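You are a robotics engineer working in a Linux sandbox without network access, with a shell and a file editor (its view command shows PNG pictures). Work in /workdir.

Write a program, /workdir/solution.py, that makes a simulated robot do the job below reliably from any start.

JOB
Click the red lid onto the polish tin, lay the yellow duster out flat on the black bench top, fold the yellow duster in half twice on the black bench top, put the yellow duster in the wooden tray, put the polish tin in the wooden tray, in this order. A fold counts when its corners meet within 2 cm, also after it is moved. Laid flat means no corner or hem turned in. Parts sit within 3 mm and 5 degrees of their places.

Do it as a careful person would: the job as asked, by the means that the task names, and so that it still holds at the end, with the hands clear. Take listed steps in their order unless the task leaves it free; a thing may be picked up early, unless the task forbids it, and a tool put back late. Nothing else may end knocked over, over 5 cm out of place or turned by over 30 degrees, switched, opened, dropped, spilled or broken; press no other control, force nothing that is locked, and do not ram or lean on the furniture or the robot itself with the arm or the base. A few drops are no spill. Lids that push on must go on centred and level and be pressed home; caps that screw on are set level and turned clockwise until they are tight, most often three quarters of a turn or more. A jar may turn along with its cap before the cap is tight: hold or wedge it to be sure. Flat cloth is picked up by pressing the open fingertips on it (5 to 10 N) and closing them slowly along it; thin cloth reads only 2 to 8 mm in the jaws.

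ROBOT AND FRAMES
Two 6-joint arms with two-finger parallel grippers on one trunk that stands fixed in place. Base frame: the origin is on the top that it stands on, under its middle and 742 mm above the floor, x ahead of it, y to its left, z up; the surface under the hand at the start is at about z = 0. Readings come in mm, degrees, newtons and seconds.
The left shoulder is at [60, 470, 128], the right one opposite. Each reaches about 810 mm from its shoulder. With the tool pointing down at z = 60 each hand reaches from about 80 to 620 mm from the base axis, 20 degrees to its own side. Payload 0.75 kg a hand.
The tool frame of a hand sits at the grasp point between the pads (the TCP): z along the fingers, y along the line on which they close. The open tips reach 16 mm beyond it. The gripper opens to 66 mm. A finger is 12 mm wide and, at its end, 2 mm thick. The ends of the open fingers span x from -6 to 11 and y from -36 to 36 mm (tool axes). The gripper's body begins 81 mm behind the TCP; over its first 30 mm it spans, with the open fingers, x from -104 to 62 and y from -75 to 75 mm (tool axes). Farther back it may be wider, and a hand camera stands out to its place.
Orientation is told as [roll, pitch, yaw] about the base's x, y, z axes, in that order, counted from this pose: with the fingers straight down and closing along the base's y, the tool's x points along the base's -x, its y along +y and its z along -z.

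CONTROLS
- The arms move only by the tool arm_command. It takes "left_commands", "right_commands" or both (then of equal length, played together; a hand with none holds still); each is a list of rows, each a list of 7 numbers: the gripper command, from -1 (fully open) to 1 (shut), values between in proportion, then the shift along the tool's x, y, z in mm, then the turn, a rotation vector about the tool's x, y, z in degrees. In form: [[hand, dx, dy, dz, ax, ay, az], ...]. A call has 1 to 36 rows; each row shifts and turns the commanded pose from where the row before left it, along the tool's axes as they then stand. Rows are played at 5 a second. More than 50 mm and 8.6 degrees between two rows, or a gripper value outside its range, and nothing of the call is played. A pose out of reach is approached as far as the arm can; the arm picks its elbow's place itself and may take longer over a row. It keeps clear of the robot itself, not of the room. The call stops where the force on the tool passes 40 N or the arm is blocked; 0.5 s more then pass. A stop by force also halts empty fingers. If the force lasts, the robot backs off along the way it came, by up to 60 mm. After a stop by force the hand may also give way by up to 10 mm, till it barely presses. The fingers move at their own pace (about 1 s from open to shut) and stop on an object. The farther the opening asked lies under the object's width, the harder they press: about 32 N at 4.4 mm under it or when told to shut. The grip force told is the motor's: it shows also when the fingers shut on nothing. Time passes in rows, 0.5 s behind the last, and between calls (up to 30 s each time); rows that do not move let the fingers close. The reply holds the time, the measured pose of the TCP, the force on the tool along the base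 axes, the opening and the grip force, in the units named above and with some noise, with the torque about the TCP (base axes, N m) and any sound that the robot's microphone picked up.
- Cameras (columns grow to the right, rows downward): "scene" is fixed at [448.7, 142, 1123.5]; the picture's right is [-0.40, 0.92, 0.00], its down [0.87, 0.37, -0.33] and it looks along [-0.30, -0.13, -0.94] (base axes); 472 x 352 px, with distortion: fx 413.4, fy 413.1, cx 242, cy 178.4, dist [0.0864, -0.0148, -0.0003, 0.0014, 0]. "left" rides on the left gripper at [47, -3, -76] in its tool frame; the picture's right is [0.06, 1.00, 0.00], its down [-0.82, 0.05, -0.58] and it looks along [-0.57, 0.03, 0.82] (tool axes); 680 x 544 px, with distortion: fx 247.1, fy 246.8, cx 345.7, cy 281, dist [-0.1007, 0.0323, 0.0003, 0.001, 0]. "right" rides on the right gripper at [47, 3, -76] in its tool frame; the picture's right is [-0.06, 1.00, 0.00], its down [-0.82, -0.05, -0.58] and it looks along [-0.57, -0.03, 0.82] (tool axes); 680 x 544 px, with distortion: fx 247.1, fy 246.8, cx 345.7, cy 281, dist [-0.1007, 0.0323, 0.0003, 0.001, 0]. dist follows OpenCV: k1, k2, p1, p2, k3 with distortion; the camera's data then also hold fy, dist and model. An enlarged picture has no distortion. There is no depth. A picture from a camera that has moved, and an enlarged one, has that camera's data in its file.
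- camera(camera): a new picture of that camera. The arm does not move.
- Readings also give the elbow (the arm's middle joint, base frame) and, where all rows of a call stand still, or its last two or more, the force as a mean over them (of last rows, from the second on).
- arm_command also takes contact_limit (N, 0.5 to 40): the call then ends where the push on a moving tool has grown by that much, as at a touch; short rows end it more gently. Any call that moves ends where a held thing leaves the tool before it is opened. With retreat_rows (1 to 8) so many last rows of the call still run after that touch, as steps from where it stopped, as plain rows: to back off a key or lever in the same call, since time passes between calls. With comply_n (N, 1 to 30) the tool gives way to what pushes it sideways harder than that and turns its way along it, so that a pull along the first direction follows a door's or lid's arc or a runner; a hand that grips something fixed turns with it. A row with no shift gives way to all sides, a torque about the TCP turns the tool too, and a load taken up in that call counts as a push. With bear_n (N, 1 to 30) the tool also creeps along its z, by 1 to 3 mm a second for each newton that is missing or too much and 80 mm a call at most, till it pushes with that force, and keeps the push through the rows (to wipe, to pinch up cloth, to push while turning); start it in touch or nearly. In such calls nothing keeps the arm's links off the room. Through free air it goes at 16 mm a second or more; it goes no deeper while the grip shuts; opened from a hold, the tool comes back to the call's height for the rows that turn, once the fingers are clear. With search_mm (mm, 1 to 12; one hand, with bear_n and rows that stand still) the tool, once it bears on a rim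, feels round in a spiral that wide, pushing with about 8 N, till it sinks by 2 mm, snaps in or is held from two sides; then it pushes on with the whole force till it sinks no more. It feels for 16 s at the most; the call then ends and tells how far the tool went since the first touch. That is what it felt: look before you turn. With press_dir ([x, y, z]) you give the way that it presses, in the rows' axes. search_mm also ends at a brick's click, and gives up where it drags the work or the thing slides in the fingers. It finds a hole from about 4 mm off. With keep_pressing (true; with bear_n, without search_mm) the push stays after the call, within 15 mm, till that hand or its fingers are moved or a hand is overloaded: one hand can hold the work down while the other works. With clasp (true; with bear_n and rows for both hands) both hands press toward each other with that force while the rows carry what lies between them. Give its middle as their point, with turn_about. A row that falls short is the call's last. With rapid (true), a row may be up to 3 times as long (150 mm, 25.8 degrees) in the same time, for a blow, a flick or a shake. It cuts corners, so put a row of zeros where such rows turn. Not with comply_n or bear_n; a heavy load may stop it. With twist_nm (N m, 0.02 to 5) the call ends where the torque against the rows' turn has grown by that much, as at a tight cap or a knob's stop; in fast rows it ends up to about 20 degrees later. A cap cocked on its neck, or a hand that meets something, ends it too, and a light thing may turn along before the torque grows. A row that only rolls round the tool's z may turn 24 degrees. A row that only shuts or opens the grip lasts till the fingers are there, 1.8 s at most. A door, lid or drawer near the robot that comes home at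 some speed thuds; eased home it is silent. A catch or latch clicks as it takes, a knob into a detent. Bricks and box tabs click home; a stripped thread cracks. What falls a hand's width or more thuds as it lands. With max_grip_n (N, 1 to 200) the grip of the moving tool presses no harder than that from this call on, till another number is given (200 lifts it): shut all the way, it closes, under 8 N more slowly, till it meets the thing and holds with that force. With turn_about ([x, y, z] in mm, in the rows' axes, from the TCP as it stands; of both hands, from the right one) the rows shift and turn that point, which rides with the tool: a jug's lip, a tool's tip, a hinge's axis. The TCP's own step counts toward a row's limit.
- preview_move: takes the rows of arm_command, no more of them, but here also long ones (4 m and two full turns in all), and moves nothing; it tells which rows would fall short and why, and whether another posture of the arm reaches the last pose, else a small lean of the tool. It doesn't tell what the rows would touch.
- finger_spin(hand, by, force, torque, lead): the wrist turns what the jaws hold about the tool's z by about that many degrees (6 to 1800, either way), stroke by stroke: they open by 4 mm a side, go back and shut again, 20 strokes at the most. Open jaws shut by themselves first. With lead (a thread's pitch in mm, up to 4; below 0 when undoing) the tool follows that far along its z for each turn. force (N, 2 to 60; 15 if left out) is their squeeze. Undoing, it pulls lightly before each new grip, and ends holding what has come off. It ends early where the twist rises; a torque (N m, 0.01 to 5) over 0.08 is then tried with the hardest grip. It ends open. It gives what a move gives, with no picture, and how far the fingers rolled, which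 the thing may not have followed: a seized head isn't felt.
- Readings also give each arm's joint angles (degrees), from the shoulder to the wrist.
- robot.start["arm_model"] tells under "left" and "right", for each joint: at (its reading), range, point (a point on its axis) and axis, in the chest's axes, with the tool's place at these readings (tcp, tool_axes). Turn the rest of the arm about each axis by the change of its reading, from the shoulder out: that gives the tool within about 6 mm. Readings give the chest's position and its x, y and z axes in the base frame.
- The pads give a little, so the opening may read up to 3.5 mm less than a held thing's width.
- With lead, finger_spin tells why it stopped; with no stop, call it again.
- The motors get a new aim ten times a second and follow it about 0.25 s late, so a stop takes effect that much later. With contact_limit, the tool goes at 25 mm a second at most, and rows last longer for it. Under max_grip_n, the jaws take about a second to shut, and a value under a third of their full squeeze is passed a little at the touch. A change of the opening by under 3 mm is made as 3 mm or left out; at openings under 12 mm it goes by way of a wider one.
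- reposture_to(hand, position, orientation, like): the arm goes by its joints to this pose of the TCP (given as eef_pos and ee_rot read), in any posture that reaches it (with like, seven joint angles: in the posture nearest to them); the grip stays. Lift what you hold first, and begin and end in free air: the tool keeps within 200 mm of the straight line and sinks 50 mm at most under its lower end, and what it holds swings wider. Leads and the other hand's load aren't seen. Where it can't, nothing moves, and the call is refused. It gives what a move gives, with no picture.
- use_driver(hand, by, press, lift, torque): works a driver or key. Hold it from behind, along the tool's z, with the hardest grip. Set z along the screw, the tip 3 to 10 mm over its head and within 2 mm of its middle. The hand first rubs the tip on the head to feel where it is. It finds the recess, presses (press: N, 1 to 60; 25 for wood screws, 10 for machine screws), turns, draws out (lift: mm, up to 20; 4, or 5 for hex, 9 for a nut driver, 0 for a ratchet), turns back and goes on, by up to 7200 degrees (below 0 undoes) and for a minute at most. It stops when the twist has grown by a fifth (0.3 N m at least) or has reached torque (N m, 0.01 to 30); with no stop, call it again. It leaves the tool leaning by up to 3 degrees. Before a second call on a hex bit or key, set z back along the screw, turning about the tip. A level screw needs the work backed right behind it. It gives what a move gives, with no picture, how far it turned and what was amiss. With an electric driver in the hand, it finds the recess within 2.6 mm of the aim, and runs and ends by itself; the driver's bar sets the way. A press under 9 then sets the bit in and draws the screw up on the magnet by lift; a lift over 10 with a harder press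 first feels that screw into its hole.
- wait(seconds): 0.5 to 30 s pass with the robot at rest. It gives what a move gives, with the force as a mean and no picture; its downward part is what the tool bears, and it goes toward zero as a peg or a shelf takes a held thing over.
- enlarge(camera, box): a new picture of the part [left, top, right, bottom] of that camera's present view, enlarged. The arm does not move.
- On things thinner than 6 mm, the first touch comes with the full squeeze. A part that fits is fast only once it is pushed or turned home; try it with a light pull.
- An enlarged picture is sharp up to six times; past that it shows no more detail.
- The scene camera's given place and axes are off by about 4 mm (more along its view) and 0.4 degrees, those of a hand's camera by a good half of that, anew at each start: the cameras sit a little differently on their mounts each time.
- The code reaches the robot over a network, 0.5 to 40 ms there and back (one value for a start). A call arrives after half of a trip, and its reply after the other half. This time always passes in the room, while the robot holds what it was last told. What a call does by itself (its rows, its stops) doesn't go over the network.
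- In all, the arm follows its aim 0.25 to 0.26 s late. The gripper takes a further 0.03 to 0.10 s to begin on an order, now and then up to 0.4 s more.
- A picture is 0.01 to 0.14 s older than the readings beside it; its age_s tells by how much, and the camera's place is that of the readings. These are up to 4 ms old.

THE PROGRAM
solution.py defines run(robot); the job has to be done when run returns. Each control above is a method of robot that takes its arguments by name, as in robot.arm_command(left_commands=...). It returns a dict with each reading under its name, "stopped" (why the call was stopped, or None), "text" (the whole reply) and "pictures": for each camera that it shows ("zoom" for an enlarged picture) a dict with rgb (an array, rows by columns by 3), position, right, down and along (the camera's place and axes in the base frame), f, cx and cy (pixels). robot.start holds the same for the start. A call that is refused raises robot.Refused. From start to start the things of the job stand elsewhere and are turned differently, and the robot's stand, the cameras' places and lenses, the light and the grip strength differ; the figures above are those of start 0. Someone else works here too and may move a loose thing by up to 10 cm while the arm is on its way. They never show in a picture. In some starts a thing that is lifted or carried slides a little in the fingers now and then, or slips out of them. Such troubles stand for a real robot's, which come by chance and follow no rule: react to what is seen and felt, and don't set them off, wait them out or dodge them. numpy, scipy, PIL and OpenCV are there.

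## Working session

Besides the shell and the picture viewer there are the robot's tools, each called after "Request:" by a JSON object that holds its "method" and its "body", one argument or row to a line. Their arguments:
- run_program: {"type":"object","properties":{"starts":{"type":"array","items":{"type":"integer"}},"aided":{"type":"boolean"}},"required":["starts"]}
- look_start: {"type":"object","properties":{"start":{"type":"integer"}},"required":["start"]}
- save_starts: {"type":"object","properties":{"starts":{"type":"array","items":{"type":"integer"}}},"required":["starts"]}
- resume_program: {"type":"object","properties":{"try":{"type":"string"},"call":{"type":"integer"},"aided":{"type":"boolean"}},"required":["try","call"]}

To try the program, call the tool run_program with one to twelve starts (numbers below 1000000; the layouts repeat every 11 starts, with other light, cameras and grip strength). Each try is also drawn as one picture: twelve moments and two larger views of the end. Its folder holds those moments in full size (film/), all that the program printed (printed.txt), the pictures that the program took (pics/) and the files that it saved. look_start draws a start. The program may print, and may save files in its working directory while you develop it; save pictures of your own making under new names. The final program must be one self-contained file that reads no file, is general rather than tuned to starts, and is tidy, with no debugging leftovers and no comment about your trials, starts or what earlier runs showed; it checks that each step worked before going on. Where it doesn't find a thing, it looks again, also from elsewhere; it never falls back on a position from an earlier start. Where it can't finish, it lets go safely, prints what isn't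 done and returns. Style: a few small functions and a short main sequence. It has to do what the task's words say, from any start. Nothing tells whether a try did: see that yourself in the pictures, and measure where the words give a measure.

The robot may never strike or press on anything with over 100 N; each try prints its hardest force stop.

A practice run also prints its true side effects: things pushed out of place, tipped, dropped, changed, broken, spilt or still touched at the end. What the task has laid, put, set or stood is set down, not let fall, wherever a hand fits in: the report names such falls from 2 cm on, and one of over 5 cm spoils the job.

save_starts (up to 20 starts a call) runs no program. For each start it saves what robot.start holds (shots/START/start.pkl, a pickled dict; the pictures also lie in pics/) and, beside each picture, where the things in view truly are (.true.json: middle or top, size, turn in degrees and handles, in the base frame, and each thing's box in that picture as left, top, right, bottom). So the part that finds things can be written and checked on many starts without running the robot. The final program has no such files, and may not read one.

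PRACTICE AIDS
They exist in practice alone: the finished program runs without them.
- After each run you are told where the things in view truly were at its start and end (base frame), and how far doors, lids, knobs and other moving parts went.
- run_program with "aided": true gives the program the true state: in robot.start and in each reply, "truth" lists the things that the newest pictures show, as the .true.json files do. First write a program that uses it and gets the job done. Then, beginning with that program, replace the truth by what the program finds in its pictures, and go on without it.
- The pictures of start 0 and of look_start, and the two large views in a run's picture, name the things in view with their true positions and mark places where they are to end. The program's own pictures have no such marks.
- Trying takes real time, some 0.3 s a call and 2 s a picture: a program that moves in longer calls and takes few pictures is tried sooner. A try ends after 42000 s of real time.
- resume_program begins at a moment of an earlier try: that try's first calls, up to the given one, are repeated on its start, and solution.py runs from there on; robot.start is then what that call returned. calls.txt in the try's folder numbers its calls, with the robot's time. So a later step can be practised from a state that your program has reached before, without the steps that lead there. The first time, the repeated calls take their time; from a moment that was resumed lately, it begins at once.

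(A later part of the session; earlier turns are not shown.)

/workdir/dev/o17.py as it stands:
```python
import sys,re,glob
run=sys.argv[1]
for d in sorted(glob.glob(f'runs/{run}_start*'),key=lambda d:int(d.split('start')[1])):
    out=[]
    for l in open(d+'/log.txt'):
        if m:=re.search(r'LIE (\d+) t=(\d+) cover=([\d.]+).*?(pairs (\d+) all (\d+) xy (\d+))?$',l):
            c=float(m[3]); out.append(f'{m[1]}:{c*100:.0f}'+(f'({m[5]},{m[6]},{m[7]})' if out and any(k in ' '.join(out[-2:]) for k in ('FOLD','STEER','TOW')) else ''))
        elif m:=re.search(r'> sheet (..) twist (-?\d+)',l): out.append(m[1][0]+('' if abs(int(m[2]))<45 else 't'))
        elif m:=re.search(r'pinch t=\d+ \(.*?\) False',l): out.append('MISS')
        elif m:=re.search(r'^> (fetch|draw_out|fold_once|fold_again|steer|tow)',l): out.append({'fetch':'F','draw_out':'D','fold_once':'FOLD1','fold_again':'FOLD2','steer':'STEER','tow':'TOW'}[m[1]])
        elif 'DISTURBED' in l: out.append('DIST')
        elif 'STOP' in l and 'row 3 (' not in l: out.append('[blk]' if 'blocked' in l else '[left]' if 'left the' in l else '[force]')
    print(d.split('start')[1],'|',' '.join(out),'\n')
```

```bash
cd /workdir && cat src/g_shape.py src/h_handle.py
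```

```text
# ---------------------------------------------------------------- the duster's shape

SIDE = 314.0  # the duster's side
Edge = namedtuple("Edge", "worth a b length")  # a stretch of the outline, counter-clockwise from a to b


def evened(points):
    """An outline made counter-clockwise and smooth, with a point every 2 mm."""
    points = gaussian_filter1d(points[::1 if cv2.contourArea(np.float32(points[:, :2]), True) > 0 else -1], 1.0, axis=0, mode="wrap")
    way = np.r_[0, np.cumsum(norm(np.diff(points, axis=0)))]
    return np.column_stack([np.interp(np.arange(0, way[-1], 2), way, column) for column in (points * vec(1, 1, 0)).T])


def survey(rig, z=3.0):
    """With the hands out of the way, the duster's outline."""
    park(rig, rest=2)
    rough = search(rig, lambda picture: find_duster(picture, z), "duster")
    middle, radius = cv2.minEnclosingCircle(np.float32(rough[:, :2]))
    points = find_duster(rig.look_at(at(middle, 0), radius + 35), z)
    return evened(rough if points is None or area(points) < 0.6 * area(rough) else points)


def undisturbed(rig):
    """Whether the scene camera shows no duster where its last picture showed bare bench."""
    before = rig.scene
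    bare = cv2.erode(np.uint8((before["rgb"].max(2) < 140) & ~coloured(before, *YELLOW)), disc(2)) > 0
    return (coloured(rig.look("scene"), *YELLOW) & bare).sum() < 40


def cover(points):
    """The share of the whole duster's area that an outline holds."""
    return area(points) / SIDE ** 2


def bends(points, reach):
    """How far the outline turns at each point, seen over so many mm to either side."""
    before, after = points - np.roll(points, reach // 2, 0), np.roll(points, -reach // 2, 0) - points
    return wrap(bearing(after.T) - bearing(before.T))


def kinks(points):
    """The numbers of the points at which the outline turns, and how much each looks like a corner of the duster."""
    bend = bends(points, 16)
    found = np.flatnonzero((np.abs(bend) == maximum_filter1d(np.abs(bend), 13, mode="wrap")) & (np.abs(bend) > 22))
    legs = np.minimum(*(norm(points[np.roll(found, step)] - points[found]) for step in (1, -1)))
    square = np.interp(bends(points, 40)[found], (52, 78, 95, 135), (0, 1, 1, 0))
    return found, square * np.interp(bend[found], (40, 68), (0, 1)) * np.interp(legs, (30, 80), (0.6, 1))


def edge_along(stretch, likeness):
    """A stretch of the outline, worth the more the longer and straighter it is and the more its ends look like corners."""
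    a, b = stretch[0], stretch[-1]
    length = norm(b - a)
    wave = np.abs((stretch - a) @ np.cross(unit(b - a), Z)).max()
    if length > SIDE + 14:
        a, b = (a, a + (b - a) * 280 / length) if likeness[0] > likeness[1] else (b + (a - b) * 280 / length, b)
        likeness, length = [0.5 * max(likeness), 0], 280
    whole = min(likeness) > 0.4 and length > SIDE - 30
    worth = length / SIDE * (0.2 + sum(likeness)) * (0.15 + np.exp(-(wave / (8 + 0.04 * length)) ** 2))
    return Edge(worth, a, b, min(length + 10, SIDE - 3) if whole else length)


def edges(points):
    """The stretches between kinks of the outline that two hands can take."""
    found, likeness = kinks(points)
    stretches = {(i, j): np.roll(points, -found[i], 0)[:(found[j] - found[i]) % len(points) + 1] for i, j in permutations(range(len(found)), 2)}
    return [edge_along(stretch, likeness[list(ends)]) for ends, stretch in stretches.items()
            if norm(stretch[-1] - stretch[0]) > max(135, 1.5 * len(stretch))]


def frame(points):
    """The corners of the smallest rectangle round an outline."""
    return np.column_stack([cv2.boxPoints(cv2.minAreaRect(np.float32(points[:, :2]))), np.zeros(4)])


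def corners(points):
    """The four points of a roughly rectangular outline that reach farthest into the corners of its frame."""
    box = frame(points)
    ways = unit(box - np.roll(box, 1, 0)) + unit(box - np.roll(box, -1, 0))
    return points[(points @ ways.T).argmax(0)]


def sides(quad):
    return norm(quad - np.roll(quad, 1, 0))


def squared(points):
    """The points at which the straightened sides of a roughly rectangular outline meet."""
    quad, lines = corners(points), []
    for a, b in zip(quad, np.roll(quad, 1, 0)):
        along, aside = (points - a) @ (b - a) / norm(b - a) ** 2, (points - a) @ np.cross(unit(b - a), Z)
        dx, dy, x, y = cv2.fitLine(np.float32(points[(abs(along - 0.5) < 0.36) & (abs(aside) < 50), :2]), cv2.DIST_HUBER, 0, 0.01, 0.01)[:, 0]
        lines.append(np.cross(vec(x, y, 1), vec(x + dx, y + dy, 1)))
    meetings = np.cross(lines, np.roll(lines, 1, 0))
    return meetings / meetings[:, 2:] - Z


def is_flat(points):
    """Whether the outline is the whole square, with no corner or hem missing."""
    if cover(points) < 0.955:
        return False
    quad = squared(points)
    return sides(quad).min() > SIDE - 14 and min(depth(points, corner) for corner in quad) > -14


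def is_folded(points, length, width):
    """Whether the outline fills a rectangle no larger than well met corners make it."""
    short, long = np.sort(sides(frame(points))[:2])
    return short < width + 12 and long < length + 13 and area(points) > 0.92 * length * width


# ---------------------------------------------------------------- handling the duster

FRONT = 394.0  # no fingertip presses farther ahead than this
BACK, LANE = 76.0, 26.0  # the duster is laid out ahead of x = BACK, from LANE beside the trunk's middle outward
Pinch = namedtuple("Pinch", "opening force slant", defaults=[0])
# An edge or crease, known by its middle and the way it faces, is lifted, turned by `twist` and laid down along that way.
# So much cloth is `hanging` from it; that first meets the bench at `touch` and is drawn on by `drag`; the hands `tilt` back.
Drape = namedtuple("Drape", "middle facing twist touch hanging drag tilt", defaults=[0])


def pinch_spot(points, target, closing, opening, margin):
    """The spot nearest to a target at which both open fingertips are on the cloth; None if there is none near."""
    grid = Map(target, 90, 1)
    cloth = cv2.fillPoly(np.zeros((grid.size,) * 2, np.uint8), [np.int32(grid.cell(points).round())], 1)
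    room = cv2.distanceTransform(cloth * (grid.places[..., 0] < FRONT + margin), cv2.DIST_L2, 3)
    free = np.ones(room.shape, bool)
    for offset in [a * heading(closing) + b * heading(closing + 90) for a in (-opening / 2 - 2, opening / 2 + 2) for b in (-6, 6)]:
        free &= cv2.warpAffine(room, np.column_stack([np.eye(2), -offset[:2]]), room.shape) > margin
    spots = grid.places[free]
    return spots[norm(spots - target).argmin()] if len(spots) and norm(spots - target).min() < 55 else None


def holds_cloth(rig, hand):
    return rig.width(hand) > 0.6


def hover(rig, poses, opening, within=2.5):
    """Bring the opened fingers to just above their poses."""
    above = {hand: backed(pose, 90) for hand, pose in poses.items()}
    rig.swing({hand: (point - 25 * heading(outward(hand, point)) * (not reachable(hand, point, rot)), rot, opening) for hand, (point, rot) in above.items()})
    rig.move({hand: [backed(pose, 40), raised(pose, 12)] for hand, pose in poses.items()}, pace=20, ease=True)
    rig.settle({hand: raised(pose, 11) for hand, pose in poses.items()}, within)


def levelled(pose, wanted, torque):
    """The pressing pose, rolled about the fingertips till both bear alike."""
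    axis = unit(np.cross(pose[1][:, 1], Z))
    off = np.degrees(pose[1][2, 1] - wanted[1][2, 1]) - 0.25 * axis @ torque
    return tipped(fingertips(pose), turn(-off * axis) @ pose[1])


def press_and_shut(rig, poses, pinch):
    down = turn(pinch.slant * Y) @ -np.mean([rig.read_pose(hand)[1][2] for hand in poses], 0)
    press = {"bear_n": pinch.force, "press_dir": down.tolist()}
    rig.grip(poses, pinch.opening, 6, keep_pressing=True, **press)
    level = {hand: levelled(rig.pose(hand), pose, rig.reading[hand + "_torque"]) for hand, pose in poses.items()}
    rig.nudge({hand: [rig.pose(hand), pose, pose] for hand, pose in level.items()}, keep_pressing=True, **press)
    rig.grip(poses, 0, **press)
    if pinch.force > 15:
        rig.grip(poses, 0, 6, **{**press, "bear_n": 4})


def pinch_up(rig, poses, pinch):
    """From just above, press the open fingertips on the cloth, shut them and lift a little. True if every hand holds."""
    rig.move({hand: [raised(pose, 3)] for hand, pose in poses.items()}, pace=8)
    alike = np.ptp([pose[1][2] for pose in poses.values()], axis=0).max() < 0.3
    for group in [poses] if alike else [{hand: pose} for hand, pose in poses.items()]:
        press_and_shut(rig, group, pinch)
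    rig.lift(poses)
    return all(holds_cloth(rig, hand) for hand in poses)


def let_go(rig, hands):
    rig.grip(hands, 50)
    rig.move({hand: [backed(rig.pose(hand), 70)] for hand in hands}, pace=25)


def follow(rig, paths, pace, rest=0):
    """Move through the poses; where the cloth leaves a hand on the way, go on to the last of them."""
    if not rig.move(paths, pace, rest=rest):
        rig.move({hand: path[-1:] for hand, path in paths.items()}, pace, rest=rest)


def trail(rig, hand, start, end):
    """Hang the held duster from one place, draw it down along the bench to another and let go."""
    point, rot = rig.pose(hand)
    up = [at(point, 130), *np.linspace(at(point, 200), start, 5)[1:]]
    tips = [*up, *np.linspace(start, at(end, 18), 9)[1:]]
    roll = wrap(bearing(-rot[:, 0]) - outward(hand, point))
    poses = [reaching(hand, tip, outward(hand, tip) + roll * 0.6 ** k) for k, tip in enumerate(tips)]
    if rig.move({hand: [pose for pose in poses[:len(up)] if pose]}, pace=40, rest=5) and holds_cloth(rig, hand):
        rig.move({hand: [pose for pose in poses[len(up):] if pose]}, pace=30)
    let_go(rig, [hand])


def stations(drape):
    """On the way up and down: the edge's middle, its twist, how steeply the cloth hangs from it and the hands' share of the tilt."""
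    way, length = turn(drape.twist * Z) @ drape.facing, drape.hanging
    top, end = drape.touch - 15 * way, length + drape.drag
    up = [(at(drape.middle + share * (top - drape.middle), height * (length + 24)), share * drape.twist, slope, 0)
          for share, height, slope in ((0, 0.25, 0), (0.1, 0.6, 60), (0.3, 0.9, 90), (0.55, 1, 90), (0.8, 1, 90), (1, 1, 90))]
    down = [(at(drape.touch + ahead * way, z), drape.twist, slope, tilt)
            for ahead, z, slope, tilt in ((22, length - 12, 90, 0.2), (22 + 0.35 * length, 0.8 * length, 75, 0.4),
                                          (0.72 * end, 0.44 * length, 50, 0.8), (end - 22, 30, 20, 1), (end, 13, 0, 1))]
    return up, down


def plan_hand(hand, drape, spot, closing, yaw, opening, stretch, lean=0):
    """The poses in which a hand pinches, rises, lays down and leaves; None if it cannot."""
    line = np.cross(drape.facing, Z)
    line *= np.sign(line @ (spot - drape.middle))
    gather = 0.375 * opening * np.abs(np.array([line, drape.facing]) @ heading(closing))
    aside, behind = (spot - drape.middle) @ line - gather[0] + stretch, gather[1] - (spot - drape.middle) @ drape.facing
    up, down = stations(drape)
    away = [(down[-1][0] + turn(drape.twist * Z) @ (ahead * gather[1] / (0.375 * opening) * drape.facing) + z * Z, drape.twist, 0, tilt)
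            for ahead, z, tilt in ((11, 0, 0.6), (23, 0, 0.2), (30, 18, 0), (30, 75, 0))]
    poses = [reaching(hand, spot, yaw, (yaw, yaw + 180), range(lean, 48, 2), (drape.middle, line))]
    for middle, twist, slope, tilt in up + down + away:
        if poses[-1] is None:
            break
        out, way = (turn(twist * Z) @ v for v in (line, drape.facing))
        tip = middle + aside * out - behind * (np.cos(np.radians(slope)) * way + np.sin(np.radians(slope)) * Z)
        towards = [bearing(-out), *(outward(hand, tip) + vec(0, -35, 35)), bearing(-tip)]
        poses.append(first(reaching(hand, tip, yaw + twist + slack, towards, range(lean, 64, 4), (middle, out), tilt * drape.tilt * np.cross(Z, way))
                           for slack in (0, -20, 20)))
    if poses[-1] is None or np.abs(np.diff([inverse(hand, *pose) for pose in poses], axis=0)).max() > 90:
        return None
    return poses[0], poses[1:1 + len(up)], poses[1 + len(up):-4], [(*pose, width) for pose, width in zip(poses[-4:], (30, 60, 60, 60))]


def yaws_for(hand, spot, closing):
    """Both ways of closing the fingers along a bearing, the easier first."""
    return sorted((closing + 90, closing - 90), key=lambda yaw: abs(wrap(yaw - outward(hand, spot))))


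def first(options):
    return next((option for option in options if option is not None), None)


def lay_down(rig, plan):
    """Lift the pinched cloth, let it hang, lay it down and leave it."""
    follow(rig, {hand: poses[1] for hand, poses in plan.items()}, 35, rest=3)
    follow(rig, {hand: poses[2] for hand, poses in plan.items()}, 24)
    rig.move({hand: poses[3] for hand, poses in plan.items()}, pace=16)
```

```bash
cd /workdir && cat src/i_flatten.py src/j_fold.py
```

```text
# ---------------------------------------------------------------- laying the duster out

def fetch(rig, points, height):
    """Grab the heap where it is nearest to the free bench and draw it out there. Where the hand has left it."""
    hand, s = rig.near, side(rig.near)
    inner = min(20, 0.2 * np.sqrt(area(points)))
    spots = [spot for spot in Map(points.mean(0), 200, 5).places.reshape(-1, 3) if depth(points, spot) > inner]
    spot = min(spots, key=lambda spot: abs(spot[0] - 230) + 0.3 * abs(spot[1] - 200 * s) + 5 * max(0, 150 - norm(spot + 25 * X)))
    yaw, toward = (0, -140 * s) if spot[0] < 30 else (outward(hand, spot),) * 2
    pose = first(pose for lean in range(24, 60, 4) for pose in [tipped(at(spot, height), aim(yaw, lean, toward))] if reachable(hand, *pose))
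    if pose is None:
        raise Trouble("the duster is out of reach")
    porch = vec(np.clip(spot[0], 80, 400), 230 * s, 220), aim(bearing(-pose[1][:, 0]))
    rig.swing({hand: porch})
    rig.move({hand: [backed(pose, 130)]})
    if undisturbed(rig):
        rig.move({hand: [pose]}, pace=25)
        rig.grip([hand], 0)
    rig.move({hand: [backed(pose, 130), raised(porch, 110)]}, pace=35)
    if rig.opening[hand] == 0 and holds_cloth(rig, hand):
        trail(rig, hand, vec(240, 400 * s, 380), vec(240, 10 * s, 0))
    return vec(240, 10 * s, 0)


def draw_out(rig, points, held, pinch):
    """Hang the duster from a corner, or else from the tip farthest from where it was last held. Where the hand has left it."""
    hand, s = rig.near, side(rig.near)
    found, likeness = kinks(points)
    worth = norm(points[found] - held) * (0.3 + likeness) * (bends(points, 16)[found] > 0)
    poses = (reaching(hand, spot, yaw, (yaw, yaw + 180), range(0, 48, 2))
             for tip in points[found[np.argsort(-worth)]]
             for closing in bearing(points[norm(points - tip) < 45].mean(0) - tip) + vec(0, 45, -45)
             for spot in [pinch_spot(points, tip, closing, pinch.opening, 2)] if spot is not None
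             for yaw in yaws_for(hand, spot, closing)[:1])
    pose = first(poses)
    if pose is None:
        return fetch(rig, points, 6)
    hover(rig, {hand: pose}, pinch.opening)
    if not pinch_up(rig, {hand: pose}, pinch):
        let_go(rig, [hand])
        return held
    trail(rig, hand, vec(135, -10 * s, 425), vec(360, 410 * s, 0))
    return vec(360, 410 * s, 0)


def sheet_drape(rig, edge, way):
    """How the duster is lifted by an edge and laid down along a way. Backward it is drawn over the bench's front."""
    outside, drag = unit(np.cross(edge.b - edge.a, Z)), 70 if way[0] < 0 else 24
    touch = vec(BACK + SIDE / 2, (LANE + edge.length / 2) * side(rig.near), 0) - (SIDE / 2 + drag) * way
    return Drape((edge.a + edge.b) / 2, outside, wrap(bearing(way) - bearing(outside)), touch, SIDE, drag)


def choices(rig, points, laid, repeats):
    """Each edge with each way of laying it down and their worth, the best first.

    A short edge that was held last is seldom a hem, and a turned-in hem stays in as long as it runs along the way.
    """
    found = []
    for edge in edges(points):
        for way, weight in ((-X, 1.0), (X, 0.7)):
            drape = sheet_drape(rig, edge, way)
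            weight *= np.interp(edge.length, (270, 300), (0.35, 0.8)) if drape.facing @ laid > 0.85 else 1
            weight *= 0.6 ** repeats if abs(drape.twist) < 45 else 1
            found += [(edge.worth * weight, edge, drape)] * int(abs(drape.twist) < 125)
    return sorted(found, key=lambda choice: -choice[0])


def plan_sheet(rig, points, edge, drape, opening, margin):
    """The poses of both hands, which close along the corners' diagonals where they can; None if that is out of reach."""
    ends = sorted((edge.a, edge.b), key=lambda end: side(rig.near) * (turn(drape.twist * Z) @ end)[1])
    plan = {}
    for hand, end in zip((rig.far, rig.near), ends):
        plan[hand] = first(plan_hand(hand, drape, spot, closing, yaw, opening, 1 + (edge.length - norm(edge.b - edge.a)) / 2)
                           for slant in (45, 65, 90, -45, 0)
                           for closing in [bearing(drape.facing) + slant * np.sign(np.cross(drape.facing, end - drape.middle)[2])]
                           for spot in [pinch_spot(points, end, closing, opening, margin)] if spot is not None
                           for yaw in yaws_for(hand, spot, closing))
        if plan[hand] is None:
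            return None
    return plan, drape


def lift_and_lay(rig, plan, pinch):
    """Pinch the cloth with both hands and lay it down as planned. True if both held."""
    poses = {hand: plan[hand][0] for hand in HANDS}
    hover(rig, poses, pinch.opening, 1.5)
    if undisturbed(rig) and pinch_up(rig, poses, pinch):
        lay_down(rig, plan)
        return True
    let_go(rig, HANDS)
    return False


def lay_out(rig):
    """Hang the duster from ever better tips and edges till it lies flat. Its outline."""
    held, laid, drawn, misses, repeats = np.zeros(3), np.zeros(3), False, 0, 0
    for number in range(45):
        points = survey(rig)
        if number and is_flat(points):
            return points
        if not 60 < points[:, 0].mean() < 400 or points[:, 1].mean() * side(rig.far) > 40:
            held, laid, drawn = fetch(rig, survey(rig, 20), 11 - 3 * (number % 3)), np.zeros(3), False
            continue
        pinch = Pinch(44 + 3 * (misses % 4), 11 + 2 * (misses % 3))
        least = 0.03 if drawn or cover(points) > 0.6 else 0.3
        found = first(plan_sheet(rig, points, edge, drape, pinch.opening, 4 + 2 * (misses % 4))
                      for worth, edge, drape in choices(rig, points, laid, repeats)[misses // 3:][:8] if worth > least)
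        if found is None:
            before, held = held, draw_out(rig, points, held, pinch)
            laid, drawn, misses, repeats = np.zeros(3), held is not before, (misses + 1) * (held is before), 0
        elif lift_and_lay(rig, found[0], pinch):
            laid = turn(found[1].twist * Z) @ found[1].facing
            held, drawn, misses, repeats = found[1].touch + SIDE * laid, False, 0, (repeats + 1) * (abs(found[1].twist) < 45)
        else:
            misses += 1
    raise Trouble("the duster does not come to lie flat")


# ---------------------------------------------------------------- folding the duster

def fold(rig, ends, insets, way, crease, drag, pinch, lean=0, stretch=0, tilt=0):
    """Pinch the cloth's middle line near both ends, lift it so that the halves hang together, and lay them along a way.

    The crease comes to lie at the given place, once the loose ends have been drawn straight over a length `drag`.
    """
    line = unit(ends[rig.near] - ends[rig.far])
    ahead = np.cross(line, Z) * np.sign(np.cross(line, Z) @ (way + 0.5 * X))
    drape = Drape(sum(ends.values()) / 2, ahead, wrap(bearing(way) - bearing(ahead)), crease - (SIDE / 2 + drag) * way, SIDE / 2, drag, tilt)
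    spots = {rig.far: ends[rig.far] + insets[0] * line, rig.near: ends[rig.near] - insets[1] * line}
    plan = {hand: first(plan_hand(hand, drape, spot, bearing(ahead), yaw, pinch.opening, stretch, lean)
                        for yaw in yaws_for(hand, spot, bearing(ahead))) for hand, spot in spots.items()}
    return all(plan.values()) and lift_and_lay(rig, plan, pinch)


def by_hand(rig, quad):
    """The corners of a rectangle in pairs, by the hand on whose side they lie."""
    return dict(zip((rig.far, rig.near), np.split(quad[np.argsort(quad[:, 1] * side(rig.near))], 2)))


def crossing(points, spot, line):
    """Where the outline is met on the way from a spot inside it along a line."""
    ahead, aside = (points - spot) @ line, (points - spot) @ np.cross(line, Z)
    return spot + np.median(ahead[(np.abs(aside) < 25) & (ahead > 0)]) * line


def fold_once(rig, points):
    """Fold the flat duster into a strip whose crease faces the tray."""
    s, pairs = side(rig.near), by_hand(rig, squared(points))
    middle, line = sum(pairs.values()).mean(0) / 2, unit(pairs[rig.near].mean(0) - pairs[rig.far].mean(0))
    ends = {rig.near: crossing(points, middle, line), rig.far: crossing(points, middle, -line)}
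    return fold(rig, ends, (9, 9), -s * Y, vec(BACK + SIDE / 2 + 4, 13 * s, 0), 50, Pinch(44, 10))


def fold_again(rig, points):
    """Fold the strip into a square whose new crease faces the robot. The middle line stands square on the strip's open edge."""
    s, (a, b) = side(rig.near), by_hand(rig, corners(points))[rig.near]
    line = unit(np.cross(a - b, Z)) * np.sign(np.cross(a - b, Z)[1] * s)
    middle = (a + b) / 2 - SIDE / 4 * line
    ends = {rig.near: crossing(points, middle, line), rig.far: crossing(points, middle, -line)}
    return fold(rig, ends, (10, 14), -X, vec(170, (13 + SIDE / 4) * s, 0), 165, Pinch(46, 21, 28), lean=30, stretch=-4, tilt=12)


def is_strip(points):
    return is_folded(points, SIDE, SIDE / 2)


def is_packet(points):
    return is_folded(points, SIDE / 2, SIDE / 2)


def fold_twice(rig, points):
    """Make both folds, trying again where a pinch has left the duster as it was. Its outline, or None if a fold went wrong."""
    for step, before, after in ((fold_once, is_flat, is_strip), (fold_again, is_strip, is_packet)):
        for _ in range(4):
            step(rig, points)
            points = survey(rig, 6)
            if not before(points):
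                break
        if not after(points):
            return None
    return points
```

```bash
cd /workdir && cat src/k_tray.py src/l_main.py dev/devlib.py dev/full.py dev/e19.py
```

```text
# ---------------------------------------------------------------- the tray

FLOOR, INNER = 6.0, vec(153, 113)  # the height of the tray's floor, and half its inner length and width
Tray = namedtuple("Tray", "middle length across")  # `length` points ahead, `across` away from where the duster is folded
TOW_HEIGHT, TOW_TILT = 70, 20


def locate_tray(rig):
    park(rig)
    middle, angle = search(rig, find_tray, "tray")
    length = heading(angle) * np.sign(heading(angle)[0])
    return Tray(middle, length, np.cross(length, Z) * side(rig.near))


def room_in(tray, points):
    """How far the outermost of the points lies inside the tray's walls."""
    return (INNER - np.abs((points - tray.middle) @ np.column_stack([tray.length, tray.across]))).min()


def side_facing(points, way):
    """The way in which that side of a square outline faces which looks most nearly along a given way."""
    quad = corners(points)
    return max(unit(quad + np.roll(quad, 1, 0) - 2 * quad.mean(0)), key=lambda normal: normal @ way)


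def steer(rig, start, goal, yaw, twist):
    """Press the open fingers on the folded duster, turn it by `twist` till they look along `yaw` and slide it to a goal."""
    hand = rig.near
    turning = [(start, angle) for angle in np.linspace(yaw - twist, yaw, int(abs(twist) / 7) + 2)]
    sliding = [(spot, yaw) for spot in np.linspace(start, goal, int(norm(goal - start) / 12) + 2)]
    path = [tipped(at(spot, 4), aim(angle)) for spot, angle in turning[:1] * 4 + turning + sliding]
    hover(rig, {hand: raised(path[0], 8)}, WIDEST, 6)
    rig.move({hand: [path[0]]}, pace=8)
    rig.nudge({hand: path}, bear_n=5)
    rig.lift([hand], 60)


def tow(rig, points, tray, slot, pinch):
    """Pinch the outer crease along its line, so that no layer slips, and draw the folded duster over the rim. True if it was held."""
    hand, out = rig.far, side_facing(points, tray.across)
    spot = crossing(points, corners(points).mean(0), out) - 8 * out
    rim, end = slot - INNER[1] * tray.across, slot + (INNER[1] - 28) * tray.across
    course = [(spot + 15 * out, 45, 0.5), (rim - 10 * tray.across, TOW_HEIGHT, 1), (rim + 70 * tray.across, TOW_HEIGHT, 1),
              (end - 45 * tray.across, FLOOR + 42, 0.7), (end, FLOOR + 9, 0)]
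    poses = [reaching(hand, spot, bearing(-out), (bearing(-out), bearing(out)), range(0, 48, 2))]
    poses += [reaching(hand, at(tip, z), bearing(-tray.across), [bearing(tray.across)], range(int(share * TOW_TILT), 48, 2)) for tip, z, share in course]
    if not all(poses):
        return False
    hover(rig, {hand: poses[0]}, pinch.opening, 1.5)
    held = undisturbed(rig) and pinch_up(rig, {hand: poses[0]}, pinch)
    if held and rig.move({hand: poses[1:]}, pace=16):
        rig.grip([hand], 0, 4, bear_n=4, keep_pressing=True)
        rig.grip([hand], pinch.opening, 3, bear_n=4)
        rig.lift([hand], 60)
    else:
        let_go(rig, [hand])
    return held


def slide_into_tray(rig, points):
    """Bring the folded duster into the front of the tray. True if it lies there, still folded."""
    crease = -X
    for attempt in range(8):
        tray = locate_tray(rig)
        slot = tray.middle + 50 * tray.length
        berth = slot - (INNER[1] + 55 + SIDE / 4) * tray.across
        berth[0] = max(berth[0], 145)
        middle, crease = corners(points).mean(0), side_facing(points, crease)
        twist = wrap(bearing(tray.across) - bearing(crease))
        if abs(twist) > 10 or norm(berth - middle) > 25:
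            steer(rig, middle, berth, bearing(tray.across), twist)
            crease = tray.across
        else:
            tow(rig, points, tray, slot, Pinch(46, 16 + attempt))
        points = survey(rig, 10)
        if not is_packet(points) or room_in(tray, points) > -4:
            break
    return is_packet(points) and room_in(tray, points) > -4


def pack_tin(rig):
    """Stand the tin in the back of the tray; the near hand first passes it to where the far one can reach it."""
    for _ in range(8):
        tray, tin = locate_tray(rig), find_tin(rig)
        if room_in(tray, tin) > 22:
            return
        if norm((tin - SHOULDER[rig.far])[:2]) < 565:
            move_tin(rig, rig.far, tin, at(tray.middle - 95 * tray.length - 30 * tray.across, FLOOR), 44)
        else:
            move_tin(rig, rig.near, tin, vec(260, 25 * side(rig.near), 0), 12)
    raise Trouble("the tin is not in the tray")


# ---------------------------------------------------------------- the job

def pack_duster(rig):
    """Lay the duster out, fold it twice and put it in the tray, beginning anew wherever the folds are spoilt."""
    clear_bench(rig)
    for _ in range(8):
        packet = fold_twice(rig, lay_out(rig))
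        if packet is not None and slide_into_tray(rig, packet):
            return
    raise Trouble("the folds do not come out well")


def give_up(rig):
    """Bring whatever is held down to the bench, and let go of it."""
    for hand in HANDS:
        point, rot = rig.pose(hand)
        if rig.opening[hand] == 0 and holds_cloth(rig, hand):
            rig.move({hand: [(at(point, TIP + 3), rot)]}, pace=8, contact_limit=8)
            rig.grip([hand], WIDEST)


STEPS = (("the lid is not on the tin", close_tin),
         ("the duster is not folded and in the tray", pack_duster),
         ("the tin is not in the tray", pack_tin))


def run(robot):
    rig, left = Rig(robot), list(STEPS)
    try:
        get_ready(rig)
        while left:
            left[0][1](rig)
            left.pop(0)
    except (Trouble, robot.Refused) as trouble:
        print(f"Stopped, as {trouble}:", "; ".join(name for name, _ in left))
        give_up(rig)
    park(rig)


import pickle, time, os, json, glob
np.set_printoptions(precision=1, suppress=True, linewidth=200)
T0 = time.time(); N = [0]
def log(*a):
    with open('log.txt', 'a') as f: print(*a, file=f)
def start_no(): return int(os.getcwd().split('start')[-1].split('_')[0])
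def run_no(): return int(os.getcwd().split('/')[-1][:3]) if 'runs' in os.getcwd() else 0
def now(rig): return f"t={rig.reading['time_s']:.0f}"
def truth(rig, name):
    return ([x for x in rig.reading.get('truth', []) if x['name'] == name and ('centre' in x or 'bench' in name)] + [None])[0]
def true_corners(rig):
    d = truth(rig, 'yellow duster'); return None if d is None else np.array(d['own_corners'])
def dust(rig, tag=''):
    d = truth(rig, 'yellow duster')
    if d is None: return log('   duster', tag)
    C = np.array(d['own_corners']); D = norm(C[:, None] - C); pairs = min(max(D[0, 1], D[2, 3]), max(D[0, 3], D[1, 2]))
    log('   duster', tag, np.int32(C).tolist(), 'open', d['lies_open'], 'top', d['top_z'], f'pairs {pairs:.0f} all {D.max():.0f} xy {norm(C[:, None, :2] - C[:, :2]).max():.0f}')
def show(rig, tag, hands=HANDS):
    for h in hands:
        p, R = rig.pose(h)
        log(f"   {tag} {now(rig)} {h} tip={fingertips((p, R))} z={np.round(R[:,2],2).tolist()} F={rig.reading[h+'_ft_force']} w={rig.width(h)} q={rig.joints(h)} {rig.reading['stopped'] or ''}")
def keep(name, pic):
    pickle.dump(pic, open(f'k_{name}.pkl', 'wb')); cv2.imwrite(f'k_{name}.png', pic['rgb'][..., ::-1]); return pic
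def hooked(name, owner=None):
    def wrapper(f):
        if owner: old = getattr(owner, name); setattr(owner, name, lambda *a, **k: f(old, *a, **k))
        else: old = globals()[name]; globals()[name] = lambda *a, **k: f(old, *a, **k)
    return wrapper
def told(name):
    @hooked(name)
    def _(old, rig, *a, **k):
        log(f'> {name} {now(rig)}', *[x if not isinstance(x, np.ndarray) or x.size < 4 else '.' for x in a if not isinstance(x, dict)]); out = old(rig, *a, **k)
        if isinstance(out, (bool, np.bool_)): log(f'< {name} {out}')
        return out
@hooked('look_at', Rig)
def _(old, rig, *a): rig.last = old(rig, *a); return rig.last
@hooked('send', Rig)
def _(old, rig, rows, **k):
    ok = old(rig, rows, **k)
    if not ok: log('   STOP', now(rig), rig.reading['stopped'], {h: (fingertips(rig.pose(h)), rig.reading[h + '_ft_force']) for h in rows})
    return ok
@hooked('survey')
def _(old, rig, *a):
    points = old(rig, *a); N[0] += 1; keep(f'{N[0]:02d}lie', rig.last); q = corners(points)
    if 'truth' in rig.reading: rig.look('scene')
    dust(rig, f"LIE {N[0]} {now(rig)} cover={cover(points):.3f} sides={sides(q)} frame={sides(frame(points))[:2]}")
    pickle.dump((points, truth(rig, 'yellow duster'), rig.calibration.values), open(f't_{N[0]:02d}lie.pkl', 'wb')); return points
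@hooked('pinch_up')
def _(old, rig, poses, pinch):
    out = old(rig, poses, pinch)
    log(f'   pinch {now(rig)} {tuple(pinch)} {out}', *[f"{h} at {fingertips(p)[:2]} closing {bearing(p[1][:, 1]):.0f} lean {np.degrees(np.arccos(-p[1][2, 2])):.0f} w={rig.width(h)}" for h, p in poses.items()]); return out
@hooked('calibrate')
def _(old, rig):
    f = [x for x in sorted(glob.glob(f'/workdir/runs/*_start{start_no()}/cal.pkl')) if int(x.split('/')[3][:3]) >= 7]
    if f: rig.calibration = Calibration(pickle.load(open(f[-1], 'rb'))[1])
    else: old(rig); pickle.dump((None, rig.calibration.values), open('cal.pkl', 'wb'))
def begin(robot):
    rig = Rig(robot); rig.near, rig.far = HANDS if start_no() % 11 == 7 else HANDS[::-1]; calibrate(rig); return rig
CAP = 950
for name in 'put_lid_on press_lid move_tin fetch draw_out fold_once fold_again steer tow slide_into_tray'.split(): told(name)
@hooked('survey')
def _(old, rig, *a):
    if rig.reading['time_s'] > CAP: raise Trouble('time is up')
    return old(rig, *a)
@hooked('plan_sheet')
def _(old, rig, points, edge, drape, *a):
    out = old(rig, points, edge, drape, *a)
    if out: log(f"> sheet {'-x' if drape.drag > 50 else '+x'} twist {drape.twist:.0f} length {edge.length:.0f} worth {edge.worth:.2f}")
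    return out
@hooked('undisturbed')
def _(old, rig):
    out = old(rig)
    if not out: log('   DISTURBED', now(rig))
    return out
@hooked('locate_tray')
def _(old, rig):
    t = old(rig); log('   tray', t.middle, round(bearing(t.length)), (truth(rig, 'wooden tray') or {}).get('centre')); return t
@hooked('find_tin')
def _(old, rig):
    t = old(rig); log('   tin', now(rig), t, (truth(rig, 'polish tin lid') or {}).get('centre')); return t
@hooked('follow')
def _(old, rig, paths, pace, rest=0):
    old(rig, paths, pace, rest)
    if rest and norm(np.subtract(*[p[-1][0] for p in paths.values()])) < 400: keep(f'{N[0]:02d}hang', rig.look(rig.near)); dust(rig, f'hang w={[rig.width(h) for h in HANDS]}')
TOW_HEIGHT, TOW_TILT = [(70, 20), (58, 0), (85, 30)][start_no() % 3]
@hooked('follow')
def _(old, rig, paths, pace, rest=0):
    old(rig, paths, pace, rest); keep(f'{N[0]:02d}hang{rest}', rig.look(rig.near)); dust(rig, f'hang w={[rig.width(h) for h in HANDS]}'); show(rig, 'f')
def run(robot):
    rig = begin(robot)
    points = survey(rig); log(fold_again(rig, points)); points = survey(rig, 6)
```

```bash
cd /workdir && ls runs | tr '\n' ' ' | cut -c1-3000; echo; python3 dev/o17.py 038; for n in 0 3 10; do echo == $n; grep -n -A14 "fold_once" runs/038_start$n/log.txt | cut -c1-260 | head -40; done
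```

```text
002_start1 003_start0 004_start0 005_start0 006_start0 006_start3 006_start7 007_start1 007_start10 007_start12 007_start16 007_start31 007_start5 008_start1 008_start10 008_start12 008_start16 008_start31 008_start5 009_start1 009_start10 009_start12 009_start16 009_start31 009_start5 010_start1 010_start10 010_start16 011_start0 011_start1 011_start10 011_start12 011_start2 011_start3 011_start4 011_start5 011_start6 011_start7 011_start8 011_start9 012_start6 013_start12 014_start6 015_start6 016_start6 017_start6 018_start6 019_start6 020_start6 021_start6 022_start6 023_start6 024_start6 025_start6 026_start6 027_start6 028_start6 029_start6 030_start6 031_start6 032_start6 033_start6 034_start6 035_start0 035_start1 035_start10 035_start16 035_start2 035_start3 035_start4 035_start5 035_start6 035_start7 035_start8 035_start9 036_start6 037_start6 038_start0 038_start1 038_start10 038_start16 038_start2 038_start3 038_start4 038_start5 038_start6 038_start7 038_start8 038_start9 

0 | 1:23 2:22 F 3:27 + DIST 4:28 + DIST 5:28 - 6:45 D 7:41 - 8:66 +t 9:78 - 10:99 FOLD1 11:49(15,315,315) FOLD2 12:26(10,16,16) STEER 13:25(9,16,16) TOW 14:29(39,46,46) 15:29(39,46,46) 16:28 F 17:14 +t 18:20 D 19:30 D MISS 20:30 D 21:42 +t 22:55 - DIST 23:57 - 24:70 +t 25:55 -t 26:72 + MISS 27:73 + 28:70 - 29:77 -t MISS 30:76 -t 31:68 -t DIST 32:70 -t 33:69 + 

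1 | 1:19 2:19 F 3:31 - 4:69 + 5:47 -t MISS 6:48 -t 7:74 -t 8:84 + MISS 9:88 + 10:89 - 11:96 -t 12:93 + MISS 13:93 - 14:95 -t 15:91 -t 16:93 -t MISS 17:93 -t 18:76 + MISS 19:87 -t 20:86 -t MISS 21:86 -t 22:75 + DIST 23:72 -t MISS 24:77 -t 25:92 -t MISS 26:92 + 27:92 - 28:89 -t 29:88 -t 

2 | 1:22 2:22 F 3:43 - 4:53 +t 5:44 D MISS 6:46 + 7:50 D 8:36 - 9:26 D 10:26 - 11:25 D 12:39 + 13:40 -t 14:70 -t MISS 15:68 -t MISS 16:70 -t 17:89 -t 18:81 -t 19:89 + 20:90 -t MISS 21:92 -t MISS 22:88 - 23:89 -t 24:93 + MISS 25:94 -t 26:95 + MISS 27:92 -t 28:87 -t 29:86 -t 

3 | 1:17 2:17 F 3:22 D 4:55 +t 5:60 +t 6:74 - 7:100 -t 8:93 -t 9:98 FOLD1 10:48(12,314,314) FOLD2 11:26(11,19,19) STEER 12:25(10,17,17) TOW 13:25(27,42,42) 14:25(27,42,42) 15:25 F 16:26 17:25 F 18:26 19:25 F 20:26 21:25 F 22:26 23:25 F 24:26 25:25 F 26:26 27:25 F [force] 28:26 29:25 F 30:26 31:25 F 32:26 33:25 F 34:26 35:25 F 36:26 37:25 F 38:36 - 39:57 -t 40:53 + 41:94 - 42:97 -t 43:92 -t 44:94 -t 45:98 -t MISS 46:94 + 47:97 -t MISS 48:95 -t 

4 | 1:18 2:17 F 3:23 D 4:41 - 5:54 +t 6:71 - MISS 7:72 - 8:73 + 9:82 -t 10:87 + 11:93 - MISS 12:94 - MISS 13:95 - MISS 14:94 - MISS 15:92 - 16:94 -t 17:93 -t 18:98 -t 19:95 -t MISS 20:96 -t 21:91 -t 22:74 + 23:73 - 24:78 -t 25:92 + MISS 26:91 -t 27:93 + 28:99 -t 29:98 + MISS 

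5 | 1:20 2:20 F 3:29 D 4:41 + 5:59 -t 6:95 -t MISS 7:95 -t MISS 8:96 -t 9:77 + 10:79 - MISS 11:81 - 12:74 -t 13:73 -t 14:80 -t 15:95 + 16:97 -t 17:96 + 18:98 -t MISS 19:95 + 20:95 - MISS 21:96 - MISS 22:94 - MISS 23:92 -t 24:67 -t 25:82 -t MISS 26:88 -t [blk] 27:93 + 28:87 -t 29:89 -t 30:88 + 

6 | 1:18 2:17 F 3:22 - DIST 4:24 - 5:28 D 6:23 + MISS 7:22 +t 8:26 D 9:24 D 10:40 + 11:49 +t 12:63 -t MISS 13:64 -t 14:93 + 15:97 -t 16:95 -t MISS 17:93 + 18:91 - 19:90 -t 20:90 + MISS 21:93 + 22:92 - 23:96 -t 24:92 -t 25:96 -t 26:95 + 27:95 - 28:92 -t 29:92 -t 30:96 -t MISS 

7 | 1:23 2:22 F 3:24 - 4:22 D 5:37 - 6:44 -t [force] 7:46 -t 8:93 + MISS 9:94 -t MISS 10:91 + 11:91 -t 12:92 + 13:91 +t 14:85 - 15:88 -t MISS 16:89 -t [blk] 17:91 -t 18:80 + 19:90 - 20:94 -t MISS 21:90 -t 22:77 + 23:82 -t 24:76 + MISS 25:82 - 26:79 -t 27:76 + 28:76 - 

8 | 1:19 2:18 F 3:38 - 4:63 +t MISS 5:63 +t MISS 6:62 +t 7:90 - MISS 8:95 - 9:91 + 10:96 -t 11:95 + MISS 12:96 -t 13:89 -t MISS 14:90 -t 15:85 -t 16:96 + 17:91 - MISS 18:93 - 19:91 -t 20:90 + MISS 21:92 + 22:84 - 23:87 + MISS 24:92 -t 25:93 -t 26:85 + 27:84 - 28:96 -t 29:94 + 

9 | 1:18 2:18 F 3:33 - 4:53 + 5:72 -t 6:64 + 7:95 -t 8:81 -t 9:82 -t 10:93 + MISS 11:90 -t 12:84 + 13:92 -t MISS 14:91 -t 15:84 + MISS 16:89 + 17:88 -t 18:94 -t 19:90 + 20:92 -t 21:91 -t 22:88 + 23:89 -t 24:75 + 25:74 - MISS 26:78 - MISS 27:78 - MISS 

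10 | 1:21 2:20 F 3:32 + 4:49 - 5:66 -t 6:86 + [left] 7:40 D 8:40 -t 9:44 -t 10:98 FOLD1 11:49(29,312,312) FOLD2 12:38(155,213,213) 13:38(155,213,213) - 14:30 D 15:33 - MISS 16:36 - 17:80 -t 18:82 -t 19:93 + 20:94 -t 21:97 -t 22:94 + 23:96 -t 24:90 -t 25:86 + 26:94 -t 27:90 + MISS 28:94 -t 

16 | 1:19 2:19 F 3:29 - 4:31 + 5:71 - MISS 6:72 +t 7:44 D 8:26 - MISS 9:29 + 10:30 D 11:29 -t 12:28 D 13:33 - 14:38 D 15:48 - 16:58 -t 17:79 - 18:80 -t 19:78 + 20:87 -t 21:88 + 22:95 -t 23:95 -t 24:89 -t 25:90 + 26:95 - 27:96 -t 28:43 D 29:28 + 

== 0
37:> fold_once t=282 .
38-   pinch t=301 (44, 10, 0) True left at [227.5 -30.9] closing 1 lean 0 w=2.8 right at [ 234.4 -326. ] closing -179 lean 0 w=2.2
39-   duster hang w=[2.8, 2.0] [[83, -261, 32], [82, -261, 42], [390, -227, 29], [384, -222, 30]] open 0.13 top 184.0 pairs 10 all 310 xy 310
40:< fold_once True
41-   duster LIE 11 t=315 cover=0.489 sides=[314.6 149.2 307.7 149.9] frame=[319.8 156.5] [[87, -168, 1], [91, -176, 3], [402, -159, 1], [397, -145, 1]] open 0.51 top 18.0 pairs 15 all 315 xy 315
42-> fold_again t=315 .
43-   pinch t=330 (46, 21, 28) True left at [237.2 -37. ] closing 3 lean 30 w=3.6 right at [ 242.8 -147.7] closing -177 lean 30 w=3.2
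44-   duster hang w=[3.4, 3.2] [[506, -171, 22], [497, -178, 31], [524, -170, 25], [526, -160, 28]] open 0.09 top 178.0 pairs 15 all 34 xy 34
45-< fold_again True
46-   duster LIE 12 t=344 cover=0.255 sides=[153.8 155.8 156.1 146.7] frame=[161.1 162.5] [[334, -158, 2], [329, -165, 1], [339, -163, 1], [335, -150, 3]] open 0.26 top 25.0 pairs 10 all 16 xy 16
47-> slide_into_tray t=344 .
48-   tray [214. 222.   0.] 6 [218.0, 224.0, 14.0]
49-> steer t=344 [258.9 -90.7   0. ] [289.5 -17.9   0. ] 96.00000000000001 -84.59653563356039
50-   duster LIE 13 t=362 cover=0.250 sides=[155.8 150.2 148.6 150.5] frame=[161.5 159.7] [[230, -99, 2], [223, -95, 1], [225, -104, 1], [238, -100, 3]] open 0.26 top 24.0 pairs 9 all 16 xy 16
51-   tray [214. 222.   0.] 6 [218.0, 224.0, 14.0]
52-> tow t=362 . Tray(middle=array([214., 222.,   0.]), length=array([1. , 0.1, 0. ]), across=array([-0.1,  1. , -0. ])) [263.7 227.2   0. ] Pinch(opening=46, force=17, slant=0)
53-   pinch t=378 (46, 17, 0) True left at [282.6  47.6] closing 6 lean 0 w=2.0
54-< tow True
== 3
35:> fold_once t=301 .
36-   pinch t=320 (44, 10, 0) True left at [225.1 -40.4] closing 3 lean 0 w=1.8 right at [ 240.4 -333.6] closing -177 lean 0 w=2.2
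37-   duster hang w=[1.8, 2.2] [[81, -257, 34], [390, -234, 25], [392, -236, 24], [84, -251, 48]] open 0.11 top 182.0 pairs 16 all 312 xy 312
38:< fold_once True
39-   duster LIE 10 t=335 cover=0.484 sides=[315.2 144.2 308.5 144.7] frame=[319.7 154.7] [[85, -162, 1], [399, -149, 1], [398, -161, 1], [87, -166, 8]] open 0.51 top 18.0 pairs 12 all 314 xy 314
40-> fold_again t=335 .
41-   pinch t=351 (46, 21, 28) True left at [237.6 -40. ] closing 2 lean 30 w=3.6 right at [ 241.1 -150.1] closing -178 lean 30 w=2.2
42-   duster hang w=[3.2, 2.2] [[503, -159, 21], [520, -142, 19], [522, -157, 27], [501, -159, 26]] open 0.08 top 177.0 pairs 17 all 26 xy 25
43-< fold_again True
44-   duster LIE 11 t=365 cover=0.255 sides=[154.2 160.4 146.  153.7] frame=[161.6 167.9] [[335, -153, 2], [340, -143, 3], [335, -161, 2], [332, -154, 1]] open 0.26 top 22.0 pairs 11 all 19 xy 19
45-> slide_into_tray t=365 .
46-   tray [ 82. 214.   0.] 4 [78.0, 219.0, 14.0]
47-> steer t=365 [260.  -89.7   0. ] [149.1 -28.4   0. ] 94.0 -88.1852325003357
48-   duster LIE 12 t=385 cover=0.249 sides=[158.2 147.  153.2 156.6] frame=[160.  160.1] [[89, -103, 2], [98, -107, 3], [81, -103, 2], [87, -100, 1]] open 0.26 top 22.0 pairs 10 all 17 xy 17
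49-   tray [ 82. 214.   0.] 4 [78.0, 219.0, 14.0]
50-> tow t=385 . Tray(middle=array([ 82., 214.,   0.]), length=array([1. , 0.1, 0. ]), across=array([-0.1,  1. , -0. ])) [131.9 217.5   0. ] Pinch(opening=46, force=17, slant=0)
51-   pinch t=405 (46, 17, 0) True left at [151.3  39.3] closing 2 lean 0 w=2.2
52-< tow True
== 10
40:> fold_once t=346 .
41-   pinch t=363 (44, 10, 0) True left at [231.4 -30.7] closing -1 lean 0 w=1.9 right at [ 228.  -325.4] closing 179 lean 0 w=1.9
42-   duster hang w=[1.9, 1.9] [[70, -260, 35], [74, -267, 46], [382, -248, 30], [371, -225, 28]] open 0.13 top 184.0 pairs 26 all 312 xy 312
43:< fold_once True
44-   duster LIE 11 t=378 cover=0.488 sides=[315.2 142.3 310.6 143. ] frame=[319.2 157.4] [[80, -173, 1], [84, -177, 2], [392, -168, 5], [371, -148, 1]] open 0.5 top 17.0 pairs 29 all 312 xy 312
45-> fold_again t=378 .
46-   pinch t=396 (46, 21, 28) True left at [238.3 -42.8] closing 1 lean 30 w=1.5 right at [ 240.7 -154.5] closing -179 lean 30 w=2.7
47-   duster hang w=[1.5, 2.7] [[507, -9, -59], [502, -175, 23], [508, -168, 24], [565, -56, -27]] open 0.13 top 179.0 pairs 81 all 185 xy 166
48-< fold_again True
49-   duster LIE 12 t=410 cover=0.376 sides=[199.4 156.2 202.9 166.1] frame=[211.4 240.9] [[383, 45, 1], [331, -162, 1], [330, -158, 4], [369, -108, 18]] open 0.39 top 34.0 pairs 155 all 213 xy 213
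50-   duster LIE 13 t=410 cover=0.378 sides=[200.8 154.8 204.2 166.3] frame=[211.9 241.7] [[383, 45, 1], [331, -162, 1], [330, -158, 4], [369, -108, 18]] open 0.39 top 34.0 pairs 155 all 213 xy 213
51-> sheet -x twist 5 length 157 worth 0.31
52-   pinch t=429 (44, 11, 0) True left at [204.1 -46.8] closing 130 lean 40 w=2.7 right at [ 197.9 -139.9] closing 40 lean 42 w=1.9
53-   duster hang w=[2.7, 1.9] [[498, -73, 111], [497, -153, 149], [535, -186, 224], [509, -89, 161]] open 0.13 top 327.0 pairs 90 all 164 xy 119
54-   duster LIE 14 t=445 cover=0.301 sides=[189.3 158.3 175.6  92.3] frame=[242.9 186.3] [[294, -50, 6], [244, -161, 2], [199, -199, 1], [250, -107, 12]] open 0.32 top 45.0 pairs 72 all 177 xy 177
55-> draw_out t=445 . [ 146.  -104.7    0. ] Pinch(opening=44, force=11, slant=0)
56-   pinch t=458 (44, 11, 0) True right at [223.6 -13.5] closing -111 lean 0 w=3.8
57-   duster LIE 15 t=473 cover=0.326 sides=[104.9 284.1 102.1 248.7] frame=[153.2 303.1] [[281, -428, 1], [274, -292, 1], [211, -149, 1], [250, -372, 11]] open 0.34 top 44.0 pairs 156 all 288 xy 288
```

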